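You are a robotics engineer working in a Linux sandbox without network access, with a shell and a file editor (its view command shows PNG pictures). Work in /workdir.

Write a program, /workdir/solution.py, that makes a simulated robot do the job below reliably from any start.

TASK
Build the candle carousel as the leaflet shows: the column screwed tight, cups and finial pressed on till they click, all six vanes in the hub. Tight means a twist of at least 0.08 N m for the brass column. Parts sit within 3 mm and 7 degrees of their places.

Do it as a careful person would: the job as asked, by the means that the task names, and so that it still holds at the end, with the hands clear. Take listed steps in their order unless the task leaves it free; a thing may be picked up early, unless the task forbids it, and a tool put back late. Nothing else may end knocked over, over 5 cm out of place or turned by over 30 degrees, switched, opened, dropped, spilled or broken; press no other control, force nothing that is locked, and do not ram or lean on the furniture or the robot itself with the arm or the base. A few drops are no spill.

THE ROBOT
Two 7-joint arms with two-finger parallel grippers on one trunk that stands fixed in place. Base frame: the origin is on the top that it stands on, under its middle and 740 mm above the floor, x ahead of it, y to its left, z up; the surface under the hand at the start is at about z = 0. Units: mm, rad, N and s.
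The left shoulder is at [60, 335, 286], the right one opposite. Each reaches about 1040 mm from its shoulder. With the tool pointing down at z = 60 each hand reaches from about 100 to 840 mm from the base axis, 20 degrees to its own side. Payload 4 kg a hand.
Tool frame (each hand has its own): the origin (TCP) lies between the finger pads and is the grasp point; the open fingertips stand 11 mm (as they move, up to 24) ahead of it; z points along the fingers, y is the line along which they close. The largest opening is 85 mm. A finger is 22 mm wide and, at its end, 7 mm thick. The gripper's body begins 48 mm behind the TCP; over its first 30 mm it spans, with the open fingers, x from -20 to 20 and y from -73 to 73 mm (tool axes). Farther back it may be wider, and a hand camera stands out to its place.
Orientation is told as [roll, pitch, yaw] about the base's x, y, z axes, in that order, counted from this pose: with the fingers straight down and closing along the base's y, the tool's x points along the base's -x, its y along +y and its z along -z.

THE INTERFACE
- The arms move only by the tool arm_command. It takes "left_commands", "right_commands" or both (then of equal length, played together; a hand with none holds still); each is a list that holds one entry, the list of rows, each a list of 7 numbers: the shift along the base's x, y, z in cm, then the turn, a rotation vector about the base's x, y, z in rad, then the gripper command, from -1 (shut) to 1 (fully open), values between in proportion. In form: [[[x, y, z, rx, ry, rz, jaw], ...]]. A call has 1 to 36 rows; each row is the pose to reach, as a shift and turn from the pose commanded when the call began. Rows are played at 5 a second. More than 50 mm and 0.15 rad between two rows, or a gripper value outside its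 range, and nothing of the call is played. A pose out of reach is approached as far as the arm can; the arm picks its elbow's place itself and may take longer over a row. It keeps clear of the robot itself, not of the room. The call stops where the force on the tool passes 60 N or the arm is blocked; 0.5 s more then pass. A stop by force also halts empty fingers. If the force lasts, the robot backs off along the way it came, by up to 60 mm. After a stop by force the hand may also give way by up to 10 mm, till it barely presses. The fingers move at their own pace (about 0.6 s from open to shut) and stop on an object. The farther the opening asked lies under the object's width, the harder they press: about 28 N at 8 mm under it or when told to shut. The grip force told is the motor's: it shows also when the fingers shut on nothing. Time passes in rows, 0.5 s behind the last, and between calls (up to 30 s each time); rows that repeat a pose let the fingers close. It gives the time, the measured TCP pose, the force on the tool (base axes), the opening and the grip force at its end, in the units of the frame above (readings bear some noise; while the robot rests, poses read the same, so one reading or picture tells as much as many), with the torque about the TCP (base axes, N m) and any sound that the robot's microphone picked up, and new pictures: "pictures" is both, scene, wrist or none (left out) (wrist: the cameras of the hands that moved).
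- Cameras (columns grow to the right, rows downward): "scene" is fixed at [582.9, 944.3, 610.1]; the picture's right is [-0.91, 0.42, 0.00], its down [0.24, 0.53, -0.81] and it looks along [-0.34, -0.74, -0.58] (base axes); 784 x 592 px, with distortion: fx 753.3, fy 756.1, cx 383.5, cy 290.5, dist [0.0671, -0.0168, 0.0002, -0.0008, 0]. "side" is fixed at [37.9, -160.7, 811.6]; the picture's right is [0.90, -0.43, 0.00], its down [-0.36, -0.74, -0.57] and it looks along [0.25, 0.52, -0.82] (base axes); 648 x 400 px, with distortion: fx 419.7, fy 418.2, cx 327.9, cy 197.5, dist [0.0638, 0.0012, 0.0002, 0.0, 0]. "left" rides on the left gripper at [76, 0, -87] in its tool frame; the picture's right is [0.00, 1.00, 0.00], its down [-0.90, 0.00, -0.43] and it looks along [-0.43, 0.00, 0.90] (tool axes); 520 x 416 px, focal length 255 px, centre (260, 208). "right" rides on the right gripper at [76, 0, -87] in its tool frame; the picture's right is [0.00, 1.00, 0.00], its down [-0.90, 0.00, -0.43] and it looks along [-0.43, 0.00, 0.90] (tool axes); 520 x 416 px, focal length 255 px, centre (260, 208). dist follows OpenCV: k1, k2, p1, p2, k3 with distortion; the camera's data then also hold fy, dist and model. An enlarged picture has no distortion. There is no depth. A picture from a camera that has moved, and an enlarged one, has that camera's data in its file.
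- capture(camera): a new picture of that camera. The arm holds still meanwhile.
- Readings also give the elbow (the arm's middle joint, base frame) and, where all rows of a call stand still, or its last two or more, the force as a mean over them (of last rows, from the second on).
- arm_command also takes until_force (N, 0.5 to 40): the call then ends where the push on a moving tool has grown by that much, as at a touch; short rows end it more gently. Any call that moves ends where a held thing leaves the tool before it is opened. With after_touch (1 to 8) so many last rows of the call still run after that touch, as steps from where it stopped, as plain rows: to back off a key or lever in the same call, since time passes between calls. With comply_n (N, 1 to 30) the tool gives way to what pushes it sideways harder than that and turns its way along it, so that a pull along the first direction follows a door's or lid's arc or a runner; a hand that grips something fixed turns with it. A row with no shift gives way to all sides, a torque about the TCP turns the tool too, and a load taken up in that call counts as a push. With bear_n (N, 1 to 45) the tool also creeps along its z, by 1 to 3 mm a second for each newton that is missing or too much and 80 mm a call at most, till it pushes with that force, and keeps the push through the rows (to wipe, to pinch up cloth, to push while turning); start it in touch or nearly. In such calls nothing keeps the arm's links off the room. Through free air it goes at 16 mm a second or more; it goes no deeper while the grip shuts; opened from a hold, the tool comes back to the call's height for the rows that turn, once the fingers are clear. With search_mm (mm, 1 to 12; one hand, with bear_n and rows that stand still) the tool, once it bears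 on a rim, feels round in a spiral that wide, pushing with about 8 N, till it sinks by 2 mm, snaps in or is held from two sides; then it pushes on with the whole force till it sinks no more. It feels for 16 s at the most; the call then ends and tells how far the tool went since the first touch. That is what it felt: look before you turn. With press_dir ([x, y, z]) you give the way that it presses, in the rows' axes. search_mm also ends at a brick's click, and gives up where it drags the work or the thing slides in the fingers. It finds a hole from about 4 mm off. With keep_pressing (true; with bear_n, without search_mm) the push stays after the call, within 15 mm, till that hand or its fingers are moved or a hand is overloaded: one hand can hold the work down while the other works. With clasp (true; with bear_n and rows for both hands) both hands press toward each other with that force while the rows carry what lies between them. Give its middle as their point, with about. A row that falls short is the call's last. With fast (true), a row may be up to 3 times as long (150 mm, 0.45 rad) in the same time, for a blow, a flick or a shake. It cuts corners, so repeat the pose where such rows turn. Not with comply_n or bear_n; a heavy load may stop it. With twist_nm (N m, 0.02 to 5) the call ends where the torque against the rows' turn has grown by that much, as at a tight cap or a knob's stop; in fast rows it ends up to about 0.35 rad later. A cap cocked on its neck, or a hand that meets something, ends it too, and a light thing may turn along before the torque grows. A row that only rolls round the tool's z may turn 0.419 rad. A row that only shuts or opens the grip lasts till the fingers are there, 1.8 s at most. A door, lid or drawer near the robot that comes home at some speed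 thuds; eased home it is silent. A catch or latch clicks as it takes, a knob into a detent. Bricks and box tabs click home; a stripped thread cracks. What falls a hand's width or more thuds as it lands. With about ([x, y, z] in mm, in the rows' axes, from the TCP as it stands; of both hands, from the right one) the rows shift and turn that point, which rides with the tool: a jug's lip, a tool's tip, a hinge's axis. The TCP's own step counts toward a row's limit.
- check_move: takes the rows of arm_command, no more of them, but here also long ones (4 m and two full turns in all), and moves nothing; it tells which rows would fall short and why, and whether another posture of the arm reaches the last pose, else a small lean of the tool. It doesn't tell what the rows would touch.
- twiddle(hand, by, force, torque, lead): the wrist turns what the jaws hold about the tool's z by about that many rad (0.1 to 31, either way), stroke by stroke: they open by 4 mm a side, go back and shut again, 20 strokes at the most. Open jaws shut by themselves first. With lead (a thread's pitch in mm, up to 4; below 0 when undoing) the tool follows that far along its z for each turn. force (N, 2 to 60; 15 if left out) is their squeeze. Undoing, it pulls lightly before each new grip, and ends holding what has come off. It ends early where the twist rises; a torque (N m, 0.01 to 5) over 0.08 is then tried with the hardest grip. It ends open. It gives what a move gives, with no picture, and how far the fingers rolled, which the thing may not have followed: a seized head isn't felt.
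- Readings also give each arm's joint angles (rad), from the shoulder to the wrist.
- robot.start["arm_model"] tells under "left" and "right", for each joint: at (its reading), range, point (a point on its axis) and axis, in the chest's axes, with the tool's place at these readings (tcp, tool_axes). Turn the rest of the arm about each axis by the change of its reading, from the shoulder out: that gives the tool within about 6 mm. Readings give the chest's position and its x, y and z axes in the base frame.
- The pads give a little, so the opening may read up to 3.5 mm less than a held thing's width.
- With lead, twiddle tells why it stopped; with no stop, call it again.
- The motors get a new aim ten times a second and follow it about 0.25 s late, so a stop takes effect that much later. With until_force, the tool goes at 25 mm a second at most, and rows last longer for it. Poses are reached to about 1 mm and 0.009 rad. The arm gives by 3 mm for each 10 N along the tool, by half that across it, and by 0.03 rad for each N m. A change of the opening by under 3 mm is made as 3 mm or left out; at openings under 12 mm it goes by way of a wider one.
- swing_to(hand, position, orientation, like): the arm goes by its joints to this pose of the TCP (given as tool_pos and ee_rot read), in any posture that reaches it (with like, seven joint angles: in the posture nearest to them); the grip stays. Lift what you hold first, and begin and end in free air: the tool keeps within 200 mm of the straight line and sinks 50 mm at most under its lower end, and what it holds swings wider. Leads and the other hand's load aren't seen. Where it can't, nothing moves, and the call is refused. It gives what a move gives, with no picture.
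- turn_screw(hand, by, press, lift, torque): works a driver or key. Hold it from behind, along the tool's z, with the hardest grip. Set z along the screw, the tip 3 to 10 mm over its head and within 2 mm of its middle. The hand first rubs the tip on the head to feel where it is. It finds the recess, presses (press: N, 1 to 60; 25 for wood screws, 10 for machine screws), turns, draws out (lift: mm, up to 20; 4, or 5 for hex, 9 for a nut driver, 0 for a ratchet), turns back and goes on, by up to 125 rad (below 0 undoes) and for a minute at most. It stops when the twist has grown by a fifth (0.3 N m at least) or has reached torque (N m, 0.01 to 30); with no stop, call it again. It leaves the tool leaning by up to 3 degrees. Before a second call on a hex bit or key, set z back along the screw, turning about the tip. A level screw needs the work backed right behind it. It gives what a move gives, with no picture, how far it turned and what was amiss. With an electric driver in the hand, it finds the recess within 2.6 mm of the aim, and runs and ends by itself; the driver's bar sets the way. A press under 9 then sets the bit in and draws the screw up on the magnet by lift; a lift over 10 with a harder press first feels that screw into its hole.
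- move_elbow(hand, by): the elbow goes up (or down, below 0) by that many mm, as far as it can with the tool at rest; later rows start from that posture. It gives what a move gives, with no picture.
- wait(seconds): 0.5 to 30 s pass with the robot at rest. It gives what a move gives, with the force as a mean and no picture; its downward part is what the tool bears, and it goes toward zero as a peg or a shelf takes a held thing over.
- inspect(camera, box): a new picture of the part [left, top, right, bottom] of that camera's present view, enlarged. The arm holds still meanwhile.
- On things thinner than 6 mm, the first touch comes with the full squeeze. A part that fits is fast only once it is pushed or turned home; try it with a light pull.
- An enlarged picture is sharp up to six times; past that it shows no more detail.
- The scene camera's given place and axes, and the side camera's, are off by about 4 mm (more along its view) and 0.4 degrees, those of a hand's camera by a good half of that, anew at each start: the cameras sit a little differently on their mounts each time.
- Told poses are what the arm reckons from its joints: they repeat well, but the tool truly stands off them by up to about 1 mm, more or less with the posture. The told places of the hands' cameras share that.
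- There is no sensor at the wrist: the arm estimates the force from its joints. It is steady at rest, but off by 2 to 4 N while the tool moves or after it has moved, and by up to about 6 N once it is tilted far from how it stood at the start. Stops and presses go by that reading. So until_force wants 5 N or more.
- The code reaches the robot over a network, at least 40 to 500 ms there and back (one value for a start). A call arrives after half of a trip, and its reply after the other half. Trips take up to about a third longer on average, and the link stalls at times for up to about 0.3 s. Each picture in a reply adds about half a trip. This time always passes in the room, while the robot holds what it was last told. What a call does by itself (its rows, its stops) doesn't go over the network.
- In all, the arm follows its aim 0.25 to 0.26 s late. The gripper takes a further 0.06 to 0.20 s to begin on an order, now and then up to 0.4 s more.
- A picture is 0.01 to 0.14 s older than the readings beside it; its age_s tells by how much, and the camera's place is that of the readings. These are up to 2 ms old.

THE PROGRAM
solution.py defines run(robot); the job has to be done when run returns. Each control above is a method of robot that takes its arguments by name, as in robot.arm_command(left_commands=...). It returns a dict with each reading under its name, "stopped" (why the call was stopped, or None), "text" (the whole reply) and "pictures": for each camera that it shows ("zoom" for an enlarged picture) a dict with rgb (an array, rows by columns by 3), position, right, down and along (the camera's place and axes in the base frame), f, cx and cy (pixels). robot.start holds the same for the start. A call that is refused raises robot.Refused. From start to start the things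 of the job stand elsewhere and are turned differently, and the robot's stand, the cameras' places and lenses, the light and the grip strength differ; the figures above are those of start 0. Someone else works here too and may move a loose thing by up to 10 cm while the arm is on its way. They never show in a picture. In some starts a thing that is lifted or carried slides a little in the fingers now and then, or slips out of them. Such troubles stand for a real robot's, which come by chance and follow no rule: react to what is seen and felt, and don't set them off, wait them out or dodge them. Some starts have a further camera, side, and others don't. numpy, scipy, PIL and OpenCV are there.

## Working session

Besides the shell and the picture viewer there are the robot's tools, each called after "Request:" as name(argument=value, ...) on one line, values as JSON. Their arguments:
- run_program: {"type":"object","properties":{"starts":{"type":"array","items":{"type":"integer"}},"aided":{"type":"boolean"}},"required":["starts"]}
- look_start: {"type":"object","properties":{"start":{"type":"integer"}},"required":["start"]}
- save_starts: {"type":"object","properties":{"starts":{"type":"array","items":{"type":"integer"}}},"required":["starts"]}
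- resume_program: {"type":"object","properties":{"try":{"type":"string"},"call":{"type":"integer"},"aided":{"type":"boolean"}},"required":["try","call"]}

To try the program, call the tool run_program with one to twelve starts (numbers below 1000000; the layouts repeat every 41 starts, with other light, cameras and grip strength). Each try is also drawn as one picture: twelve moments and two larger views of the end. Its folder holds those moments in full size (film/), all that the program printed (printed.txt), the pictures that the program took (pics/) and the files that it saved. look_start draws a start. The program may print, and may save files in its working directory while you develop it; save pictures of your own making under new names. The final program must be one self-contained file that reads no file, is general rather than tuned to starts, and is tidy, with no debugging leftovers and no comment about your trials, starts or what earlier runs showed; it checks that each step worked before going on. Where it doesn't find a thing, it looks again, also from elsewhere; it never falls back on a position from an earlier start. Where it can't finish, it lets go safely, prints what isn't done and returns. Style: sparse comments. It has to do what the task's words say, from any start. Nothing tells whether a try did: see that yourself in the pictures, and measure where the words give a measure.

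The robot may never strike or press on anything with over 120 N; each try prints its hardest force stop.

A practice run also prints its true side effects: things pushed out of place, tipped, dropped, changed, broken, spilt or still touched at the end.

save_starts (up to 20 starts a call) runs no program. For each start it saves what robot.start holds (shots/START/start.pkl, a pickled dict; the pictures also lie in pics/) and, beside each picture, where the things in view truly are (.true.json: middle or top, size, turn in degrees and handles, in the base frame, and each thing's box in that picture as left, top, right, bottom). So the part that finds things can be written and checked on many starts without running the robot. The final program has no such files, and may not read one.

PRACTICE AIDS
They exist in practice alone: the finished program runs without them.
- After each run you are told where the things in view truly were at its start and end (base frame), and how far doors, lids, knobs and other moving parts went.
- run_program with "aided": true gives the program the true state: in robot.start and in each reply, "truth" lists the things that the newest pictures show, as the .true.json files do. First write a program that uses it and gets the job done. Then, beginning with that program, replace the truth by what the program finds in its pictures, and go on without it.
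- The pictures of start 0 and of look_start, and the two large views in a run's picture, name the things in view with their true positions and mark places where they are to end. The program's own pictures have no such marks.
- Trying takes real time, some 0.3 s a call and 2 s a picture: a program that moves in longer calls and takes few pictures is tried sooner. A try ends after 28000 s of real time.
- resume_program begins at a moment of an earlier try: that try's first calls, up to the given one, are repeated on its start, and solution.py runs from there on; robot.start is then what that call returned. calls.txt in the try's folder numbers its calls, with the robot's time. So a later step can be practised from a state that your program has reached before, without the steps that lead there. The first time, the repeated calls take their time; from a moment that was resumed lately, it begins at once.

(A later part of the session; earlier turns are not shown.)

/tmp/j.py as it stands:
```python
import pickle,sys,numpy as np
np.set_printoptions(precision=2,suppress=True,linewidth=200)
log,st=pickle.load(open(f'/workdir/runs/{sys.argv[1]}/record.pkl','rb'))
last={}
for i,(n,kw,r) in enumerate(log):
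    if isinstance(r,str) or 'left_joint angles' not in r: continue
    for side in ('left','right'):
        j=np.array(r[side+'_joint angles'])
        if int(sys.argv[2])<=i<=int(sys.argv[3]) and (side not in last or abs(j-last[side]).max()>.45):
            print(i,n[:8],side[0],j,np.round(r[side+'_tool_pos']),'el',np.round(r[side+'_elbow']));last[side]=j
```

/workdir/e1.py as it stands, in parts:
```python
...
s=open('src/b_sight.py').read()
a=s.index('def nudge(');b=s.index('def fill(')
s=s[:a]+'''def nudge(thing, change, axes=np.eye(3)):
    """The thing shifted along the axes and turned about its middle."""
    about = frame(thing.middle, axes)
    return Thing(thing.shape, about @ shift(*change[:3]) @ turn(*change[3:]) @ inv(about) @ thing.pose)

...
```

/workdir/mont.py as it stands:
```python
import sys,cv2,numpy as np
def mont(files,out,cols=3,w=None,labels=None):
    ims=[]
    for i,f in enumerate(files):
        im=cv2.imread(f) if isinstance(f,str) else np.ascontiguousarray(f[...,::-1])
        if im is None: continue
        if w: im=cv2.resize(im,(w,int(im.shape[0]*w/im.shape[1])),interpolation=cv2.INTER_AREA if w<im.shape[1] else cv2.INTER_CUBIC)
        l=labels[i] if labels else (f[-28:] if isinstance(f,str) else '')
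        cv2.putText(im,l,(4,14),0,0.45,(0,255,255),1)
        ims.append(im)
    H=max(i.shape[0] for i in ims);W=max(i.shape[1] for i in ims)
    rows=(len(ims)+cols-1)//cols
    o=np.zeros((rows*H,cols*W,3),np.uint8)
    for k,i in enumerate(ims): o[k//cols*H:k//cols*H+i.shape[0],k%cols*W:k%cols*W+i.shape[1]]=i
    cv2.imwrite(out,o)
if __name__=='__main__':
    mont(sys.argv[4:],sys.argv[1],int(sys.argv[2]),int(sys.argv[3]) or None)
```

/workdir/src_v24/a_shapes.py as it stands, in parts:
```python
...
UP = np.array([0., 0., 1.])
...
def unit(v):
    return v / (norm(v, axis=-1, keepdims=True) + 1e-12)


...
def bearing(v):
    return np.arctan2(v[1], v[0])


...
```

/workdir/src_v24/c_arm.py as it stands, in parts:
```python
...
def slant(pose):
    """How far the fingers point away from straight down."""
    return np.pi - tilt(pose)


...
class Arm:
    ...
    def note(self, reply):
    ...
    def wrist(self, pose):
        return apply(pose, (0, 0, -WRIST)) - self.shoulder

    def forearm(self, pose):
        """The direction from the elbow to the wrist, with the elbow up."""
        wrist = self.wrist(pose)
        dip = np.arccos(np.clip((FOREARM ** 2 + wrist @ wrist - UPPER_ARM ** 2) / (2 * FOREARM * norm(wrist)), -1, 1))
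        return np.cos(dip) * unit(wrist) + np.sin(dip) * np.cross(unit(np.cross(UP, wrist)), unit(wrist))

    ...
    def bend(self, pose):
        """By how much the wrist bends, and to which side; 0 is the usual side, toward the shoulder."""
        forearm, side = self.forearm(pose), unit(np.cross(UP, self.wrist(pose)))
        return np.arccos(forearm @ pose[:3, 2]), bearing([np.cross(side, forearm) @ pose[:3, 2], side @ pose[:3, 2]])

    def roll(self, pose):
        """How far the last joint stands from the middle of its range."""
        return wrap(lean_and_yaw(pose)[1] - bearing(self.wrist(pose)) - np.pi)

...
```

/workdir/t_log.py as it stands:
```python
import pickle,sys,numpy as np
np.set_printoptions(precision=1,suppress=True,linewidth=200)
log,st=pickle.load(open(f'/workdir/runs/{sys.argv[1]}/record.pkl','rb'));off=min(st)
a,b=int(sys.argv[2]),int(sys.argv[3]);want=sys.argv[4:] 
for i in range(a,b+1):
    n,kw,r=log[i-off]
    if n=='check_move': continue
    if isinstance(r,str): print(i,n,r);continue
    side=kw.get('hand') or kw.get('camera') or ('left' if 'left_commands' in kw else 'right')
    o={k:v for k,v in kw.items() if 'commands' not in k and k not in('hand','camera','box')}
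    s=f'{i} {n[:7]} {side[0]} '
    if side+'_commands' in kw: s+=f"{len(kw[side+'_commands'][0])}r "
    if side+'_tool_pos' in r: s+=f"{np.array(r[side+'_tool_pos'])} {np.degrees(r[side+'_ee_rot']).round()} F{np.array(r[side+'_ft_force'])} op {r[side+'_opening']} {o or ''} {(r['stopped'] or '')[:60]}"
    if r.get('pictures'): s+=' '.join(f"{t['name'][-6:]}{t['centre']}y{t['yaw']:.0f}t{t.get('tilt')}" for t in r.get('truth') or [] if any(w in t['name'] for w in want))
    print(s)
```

```bash
cd /workdir; python t_log.py 024_start101 405 430 | cut -c1-170; python /tmp/j.py 024_start101 400 425 | cut -c1-150;  python t_log.py 024_start101 844 862 | cut -c1-170; python /tmp/j.py 024_start101 840 860 | cut -c1-150; grep -h "confirm base\|reject base" runs/024_start*/log.txt | awk '{print $5}' | sort -n | head -20 | tr '\n' ' '; python t_log.py 024_start103 321 327 hub| cut -c1-170
```

```text
405 arm_com l 2r [512.9 498.3  24.6] [  0.  45. 150.] F[-1.1 -0.9  2.4] op 24.8  
406 arm_com l 1r [512.9 497.9  24.9] [  0.  45. 150.] F[-0.5 -0.5  1.8] op 12.9  
407 arm_com l 4r [512.5 497.8  44.5] [  0.  45. 150.] F[ 0.4 -1.4 -1.2] op 12.9  
409 arm_com l 6r [503.9 480.2  47.9] [-27.  23. 119.] F[ 1.   0.7 -0.1] op 12.9  
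410 move_el l [503.7 480.1  47. ] [-27.  23. 119.] F[ 0.   0.7 -0.2] op 12.9 {'by': 200} 
411 arm_com l 3r [498.8 472.6  49.5] [-31.   8. 109.] F[-0.8  0.5 -1.7] op 12.9  
412 move_el l [498.6 472.7  48.7] [-31.   8. 109.] F[-0.8  0.6 -1.5] op 12.9 {'by': 200} 
413 arm_com l 3r [494.6 462.5  51. ] [-31.  -8. 101.] F[-1.   0.5 -1.7] op 12.9  
414 move_el l [494.5 462.7  50.8] [-31.  -8. 101.] F[-1.   0.5 -1.8] op 12.9 {'by': 200} 
415 arm_com l 4r [487.  451.7  51.6] [-24. -27.  87.] F[-0.3  0.1 -1.3] op 12.9  
416 move_el l [487.  452.   51.6] [-24. -27.  87.] F[-0.3  0.1 -1.4] op 12.9 {'by': 200} 
417 arm_com l 6r [488.3 447.2  57. ] [-21. -33.  83.] F[-0.6 -0.7 -0.7] op 12.9  stopped in row 3 (left hand): the arm was blocked (forearm o
418 move_el l [488.8 446.   56.7] [-21. -33.  82.] F[-0.5 -1.1 -0.6] op 12.9 {'by': 200} 
421 arm_com l 3r [474.4 436.8  56.2] [-14. -31.  90.] F[-1.   0.1 -0.5] op 12.9  
422 move_el l [474.4 436.9  55.8] [-14. -31.  90.] F[-1.6 -1.2 -1. ] op 12.9 {'by': 200} 
423 arm_com l 5r [452.9 419.9  55.7] [ -5. -35. 104.] F[-0.7 -0.2 -0.8] op 12.9  
424 move_el l [453.1 419.5  55.7] [ -5. -35. 104.] F[-0.6 -1.4 -0.4] op 12.9 {'by': 200} 
425 arm_com l 6r [429.8 403.4  54.3] [ -0. -45. 120.] F[-1.4 -0.2  0. ] op 12.9  
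426 move_el l [429.8 403.   54.3] [ -0. -45. 120.] F[-0.5 -0.6 -0.2] op 12.9 {'by': 200} 
427 arm_com l 12r [430.1 402.6  39.6] [ -0. -45. 120.] F[-1.2 -0.7  3.6] op 12.9 {'until_force': 8} 
428 arm_com l 1r [430.1 402.5  39.1] [ -0. -45. 120.] F[-1.  -0.5  0.9] op 21.4  
429 arm_com l 4r [443.5 378.2  67.2] [ -0. -45. 120.] F[-1.2 -0.4  0. ] op 21.4  
400 arm_comm l [-0.97  0.9  -0.22  2.06 -1.55  0.59  2.87] [513. 498.  27.] el [240. 604. 549.]
400 arm_comm r [ 1.02 -0.14 -0.01  1.81 -0.    1.46  0.54] [ 190. -110.  360.] el [  35. -381.  703.]
409 arm_comm l [ 0.26  1.25  1.4   2.31 -1.94  1.59  3.06] [504. 480.  48.] el [451. 238. 413.]
413 arm_comm l [ 0.59  1.75  1.92  2.4  -1.99  1.79  3.05] [495. 462.  51.] el [410. 110. 206.]
422 move_elb l [ 0.99  1.46  1.63  2.24 -1.53  0.96  2.91] [474. 437.  56.] el [298. -15. 328.]
423 arm_comm l [ 1.    1.54  1.67  1.98 -1.09  1.19  2.26] [453. 420.  56.] el [298. -17. 291.]
424 move_elb l [ 0.89  1.06  1.11  1.97 -0.47  0.69  1.69] [453. 420.  56.] el [301.  49. 487.]
425 arm_comm l [ 0.87  1.25  1.16  1.72 -0.42  1.14  1.38] [430. 403.  54.] el [327.  29. 411.]
844 arm_com r 17r [ 58.7 178.7  24.9] [-0.  0. 22.] F[-0.7  0.3  1.7] op 0.0 {'until_force': 7} 
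845 arm_com r 21r [113.6 202.8  26.5] [ 0. -0. 22.] F[-0.1  1.4  0.8] op 0.0 {'until_force': 9} 
846 arm_com r 6r [114.1 202.5  71.5] [ 0. -0. 22.] F[0.6 0.3 0.2] op 0.0  
849 arm_com r 6r [113.6 202.5 241.8] [ 0. -0. 22.] F[-0.2  1.7  0.6] op 0.0  
850 arm_com r 1r [113.6 202.5 241.5] [ 0. -0. 22.] F[-0.1  1.7  0.5] op 85.1  
851 arm_com r 11r [120.6 205.  241.5] [ 0.  0. 20.] F[-0.9  0.7  0.7] op 85.1  
852 arm_com r 10r [120.  205.  241.3] [ 0.  0. 20.] F[-1.2  1.1  0.6] op 85.1  
861 arm_com r 12r [288.  280.7 255.5] [ -0.  -0. -45.] F[0.8 1.6 0.1] op 85.1  
862 inspect r 
840 arm_comm l [-0.84  0.21 -0.11  1.52  0.02  1.42 -1.62] [350. 600. 340.] el [114. 398. 698.]
840 arm_comm r [ 1.71  0.4   0.47  1.56 -0.19  1.23 -2.  ] [142. 115. 255.] el [  43. -163.  672.]
841 arm_comm r [ 1.36  0.63 -0.26  1.61  0.19  0.93  0.46] [ 86. 158. 130.] el [117. -91. 627.]
842 arm_comm r [ 1.24  0.82 -0.57  1.58  0.53  0.9   1.54] [ 59. 179.  71.] el [166. -43. 575.]
0.32 0.32 0.40 0.40 0.40 0.41 0.44 0.48 0.50 0.53 0.55 0.56 0.56 0.56 0.56 0.56 0.57 0.58 0.58 0.58 321 inspect l an hub[285.0, 426.0, 18.0]y-145t0
322 arm_com l 2r [294.2 430.6  72.4] [  -0.  -10. -145.] F[ 0.9  0.  -0.6] op 72.0  
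323 arm_com l 2r [293.5 431.7  72.7] [   0.  -10. -145.] F[ 1.3 -0.4 -1. ] op 72.0  
324 arm_com l 2r [294.2 431.7  72.3] [   0.  -10. -145.] F[ 1.4  0.3 -1.7] op 72.0  
325 arm_com l 2r [293.8 430.8  72.1] [  -0.  -10. -145.] F[ 1.6  0.6 -1.7] op 72.0  
326 arm_com l 13r [288.5 428.2  38.1] [  -0.  -10. -145.] F[1.6 0.7 2.9] op 72.0 {'until_force': 10} stopped in row 11 (left hand): the force on the tool changed
327 arm_com l 2r [293.7 431.   71.7] [   1.  -10. -145.] F[ 1.5  0.2 -0.2] op 72.0  
```

```bash
cd /workdir; cat > /tmp/j3.py <<'E'
exec(open('/workdir/replay.py').read())
np.set_printoptions(precision=2,suppress=True,linewidth=200)
class A(Arm):
    def __init__(s,side): s.side=side;s.load=None;s.sounds='';s.shoulder=np.array([60,330 if side=='left' else -330,286.])
D=[]
for d in sorted(glob.glob('/workdir/runs/02[234]_start*')):
    try: log,st=pickle.load(open(d+'/record.pkl','rb'))
    except Exception: continue
    prev=-9
    for i,(n,kw,r) in enumerate(log):
        if isinstance(r,str) or n not in('arm_command','move_elbow'): continue
        side=kw.get('hand') or ('left' if 'left_commands' in kw else 'right');a=A(side);a.note(r)
        lat=(a.elbow-a.shoulder)@unit(np.cross(UP,a.wrist(a.pose)))
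        f=a.pose[:3,:3].T@a.forearm(a.pose);j7=bearing(f)
        D.append((a.joints[4],a.joints[5],a.joints[6],j7,a.roll(a.pose),lat,slant(a.pose),*a.bend(a.pose)))
        if abs(lat)>270 or (abs(lat)>150 and n=='move_elbow'):
            if i-prev>12: print(d[-12:],i,n[:4],side[0],f'lat {lat:.0f}',a.elbow.round(),np.array(a.joints[4:]),f'j7 {j7:.2f} roll {a.roll(a.pose):.2f} slant {slant(a.pose):.2f} bend',np.array(a.bend(a.pose)),(r['stopped'] or '')[20:60])
            prev=i
D=np.array(D);np.save('/tmp/D.npy',D)
k=(abs(D[:,5])<30)&(D[:,6]>.5);print(D[k][::40].round(2))
E
python /tmp/j3.py | cut -c1-200
```

```text
/022_start27 90 move l lat -153 [254. 301. 659.] [-0.46  1.55 -1.07] j7 1.60 roll 1.60 slant 0.00 bend [1.42 0.  ] 
/022_start27 427 move l lat -160 [287. 297. 639.] [-0.91  0.63  0.91] j7 0.19 roll 0.18 slant 0.00 bend [0.33 0.01] 
/022_start27 443 arm_ l lat -307 [355. 160. 534.] [-0.64  1.68 -0.39] j7 1.76 roll 1.76 slant 0.00 bend [1.12 0.  ] 
s/022_start4 497 arm_ l lat -298 [357. 206. 557.] [-0.63  1.61 -0.3 ] j7 1.57 roll 1.57 slant 0.00 bend [1.12 0.  ] 
s/022_start4 818 arm_ l lat -279 [167.  47. 579.] [-0.68  1.53 -0.27] j7 1.37 roll 1.38 slant 0.01 bend [ 1.09 -0.01] 
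s/022_start9 118 move l lat -150 [250. 301. 660.] [-0.44  1.54 -1.09] j7 1.61 roll 1.61 slant 0.01 bend [1.41 0.01] 
s/022_start9 168 arm_ l lat -290 [136.  22. 563.] [-0.68  1.59 -1.34] j7 2.53 roll 2.53 slant 0.00 bend [ 1.11 -0.  ] 
/023_start53 98 move l lat -160 [261. 299. 655.] [-0.48  1.57 -1.05] j7 1.60 roll 1.60 slant 0.00 bend [ 1.42 -0.  ] 
/023_start53 203 move l lat -161 [414. 285. 510.] [-0.72  1.27  0.58] j7 0.00 roll 0.00 slant 0.18 bend [ 1.05 -0.  ] 
/023_start53 331 move l lat -194 [344. 292. 594.] [-0.63  0.9   1.  ] j7 -0.05 roll -0.11 slant 0.35 bend [0.66 0.06] 
/023_start53 364 move l lat -167 [303. 295. 628.] [-0.91  0.67  0.96] j7 0.11 roll 0.09 slant 0.01 bend [0.37 0.01] 
/023_start53 400 move l lat -153 [254. 302. 659.] [-0.46  1.55 -1.08] j7 1.61 roll 1.61 slant 0.00 bend [ 1.42 -0.  ] 
/023_start59 93 move l lat -151 [250. 301. 660.] [-0.45  1.54 -1.08] j7 1.60 roll 1.60 slant 0.00 bend [ 1.41 -0.  ] 
/023_start59 165 move l lat -171 [385. 284. 550.] [-0.69  1.1   0.73] j7 -0.05 roll -0.06 slant 0.18 bend [0.88 0.01] 
/023_start59 209 move l lat -233 [402. 288. 528.] [-1.23  0.96  1.05] j7 0.11 roll 0.08 slant 0.17 bend [0.38 0.04] 
/023_start59 229 move l lat -238 [411. 288. 514.] [-1.28  0.99  1.07] j7 0.11 roll 0.08 slant 0.17 bend [0.35 0.03] 
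/023_start61 88 move l lat -155 [256. 301. 657.] [-0.47  1.56 -1.07] j7 1.60 roll 1.60 slant 0.00 bend [ 1.42 -0.  ] 
/023_start61 326 move l lat -218 [344. 294. 595.] [-1.03  0.85  1.17] j7 0.07 roll 0.07 slant 0.00 bend [ 0.36 -0.  ] 
/023_start66 86 move l lat -155 [257. 301. 657.] [-0.46  1.56 -1.07] j7 1.61 roll 1.61 slant 0.00 bend [1.42 0.  ] 
/023_start69 100 move l lat -160 [261. 299. 655.] [-0.48  1.57 -1.06] j7 1.61 roll 1.61 slant 0.00 bend [1.42 0.  ] 
/023_start69 208 move l lat -180 [437. 284. 468.] [-0.86  1.4   0.65] j7 -0.02 roll -0.02 slant 0.18 bend [1.1  0.01] 
/023_start69 262 move l lat -213 [455. 283. 422.] [-1.02  1.86  0.23] j7 0.35 roll 0.65 slant 0.79 bend [ 1.29 -0.46] 
/023_start69 282 move l lat -202 [446. 281. 447.] [-0.98  1.76  0.19] j7 0.34 roll 0.68 slant 0.79 bend [ 1.23 -0.49] 
/023_start69 363 arm_ l lat -277 [350. 142. 527.] [-0.87  1.71 -0.9 ] j7 2.00 roll 2.00 slant 0.00 bend [ 1.12 -0.  ] 
/023_start69 550 move l lat -161 [401. 286. 529.] [-0.77  1.32 -0.05] j7 0.57 roll 0.79 slant 0.52 bend [ 1.02 -0.3 ] 
/023_start69 581 move l lat -151 [252. 302. 660.] [-0.45  1.55 -1.08] j7 1.60 roll 1.60 slant 0.00 bend [ 1.42 -0.  ] 
/023_start71 94 move l lat -167 [270. 297. 649.] [-0.51  1.58 -1.02] j7 1.60 roll 1.60 slant 0.00 bend [ 1.42 -0.  ] 
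/023_start71 207 move l lat -184 [435. 285. 472.] [-0.88  1.4   0.53] j7 0.12 roll 0.14 slant 0.18 bend [ 1.08 -0.02] 
/023_start71 364 arm_ l lat -305 [460. 286. 410.] [-1.25  1.49  1.4 ] j7 -0.04 roll -0.06 slant 0.01 bend [0.46 0.01] 
/023_start71 409 move l lat -248 [381. 291. 556.] [-1.33  0.95  1.5 ] j7 -0.10 roll -0.06 slant 0.18 bend [ 0.16 -0.04] 
/023_start74 97 move l lat -155 [255. 300. 658.] [-0.46  1.55 -1.07] j7 1.61 roll 1.61 slant 0.00 bend [ 1.41 -0.  ] 
/023_start74 166 move l lat -156 [379. 278. 556.] [-0.64  1.09  0.61] j7 0.00 roll 0.00 slant 0.18 bend [ 0.89 -0.  ] 
/023_start74 207 move l lat -196 [445. 285. 451.] [-0.94  1.45  0.76] j7 -0.06 roll -0.06 slant 0.18 bend [1.09 0.01] 
/023_start74 329 move l lat -193 [317. 296. 617.] [-0.99  0.75  1.29] j7 -0.12 roll -0.10 slant 0.01 bend [ 0.34 -0.01] 
/023_start74 359 move l lat -157 [322. 292. 613.] [-0.81  0.74  0.84] j7 0.03 roll 0.03 slant 0.00 bend [0.5 0. ] 
/023_start77 87 move l lat -153 [254. 301. 658.] [-0.46  1.56 -1.08] j7 1.61 roll 1.61 slant 0.01 bend [1.42 0.  ] 
/023_start77 162 move l lat -157 [373. 281. 563.] [-0.64  1.06  0.65] j7 -0.01 roll -0.01 slant 0.18 bend [0.86 0.  ] 
024_start101 409 arm_ l lat -291 [451. 238. 413.] [-1.94  1.59  3.06] j7 2.56 roll -1.55 slant 0.61 bend [ 0.49 -2.2 ] 
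[[ -0.14   0.06  -1.66  -1.75  -1.8   -5.15   0.53   0.06   0.06]
 [ -0.56   1.58   2.4   -2.46  -2.28  27.89   0.86   1.62  -0.62]
 [  1.32   0.62  -2.33  -2.33  -1.16  -8.26   0.66   0.62  -1.32]
 [  0.96   0.94  -0.63  -0.69  -0.04  18.61   0.82   1.    -1.02]
 [  0.1   -0.09   2.08  -1.12   2.17  -8.59   0.57   0.1    2.99]
 [  1.75   1.01   0.16   0.15   1.59 -27.14   1.13   0.95  -1.73]
 [  0.2   -0.39   2.32  -0.61   2.54  18.38   0.7    0.38   3.14]
 [ -0.09   0.06  -1.79  -1.68  -1.88  -8.88   0.55   0.06   0.2 ]
 [  0.22  -0.15   2.03  -0.97   2.26   0.49   0.61   0.15   3.06]
 [  0.48   1.12   0.38  -0.32  -0.71 -14.51   0.78   1.15   0.53]]
```

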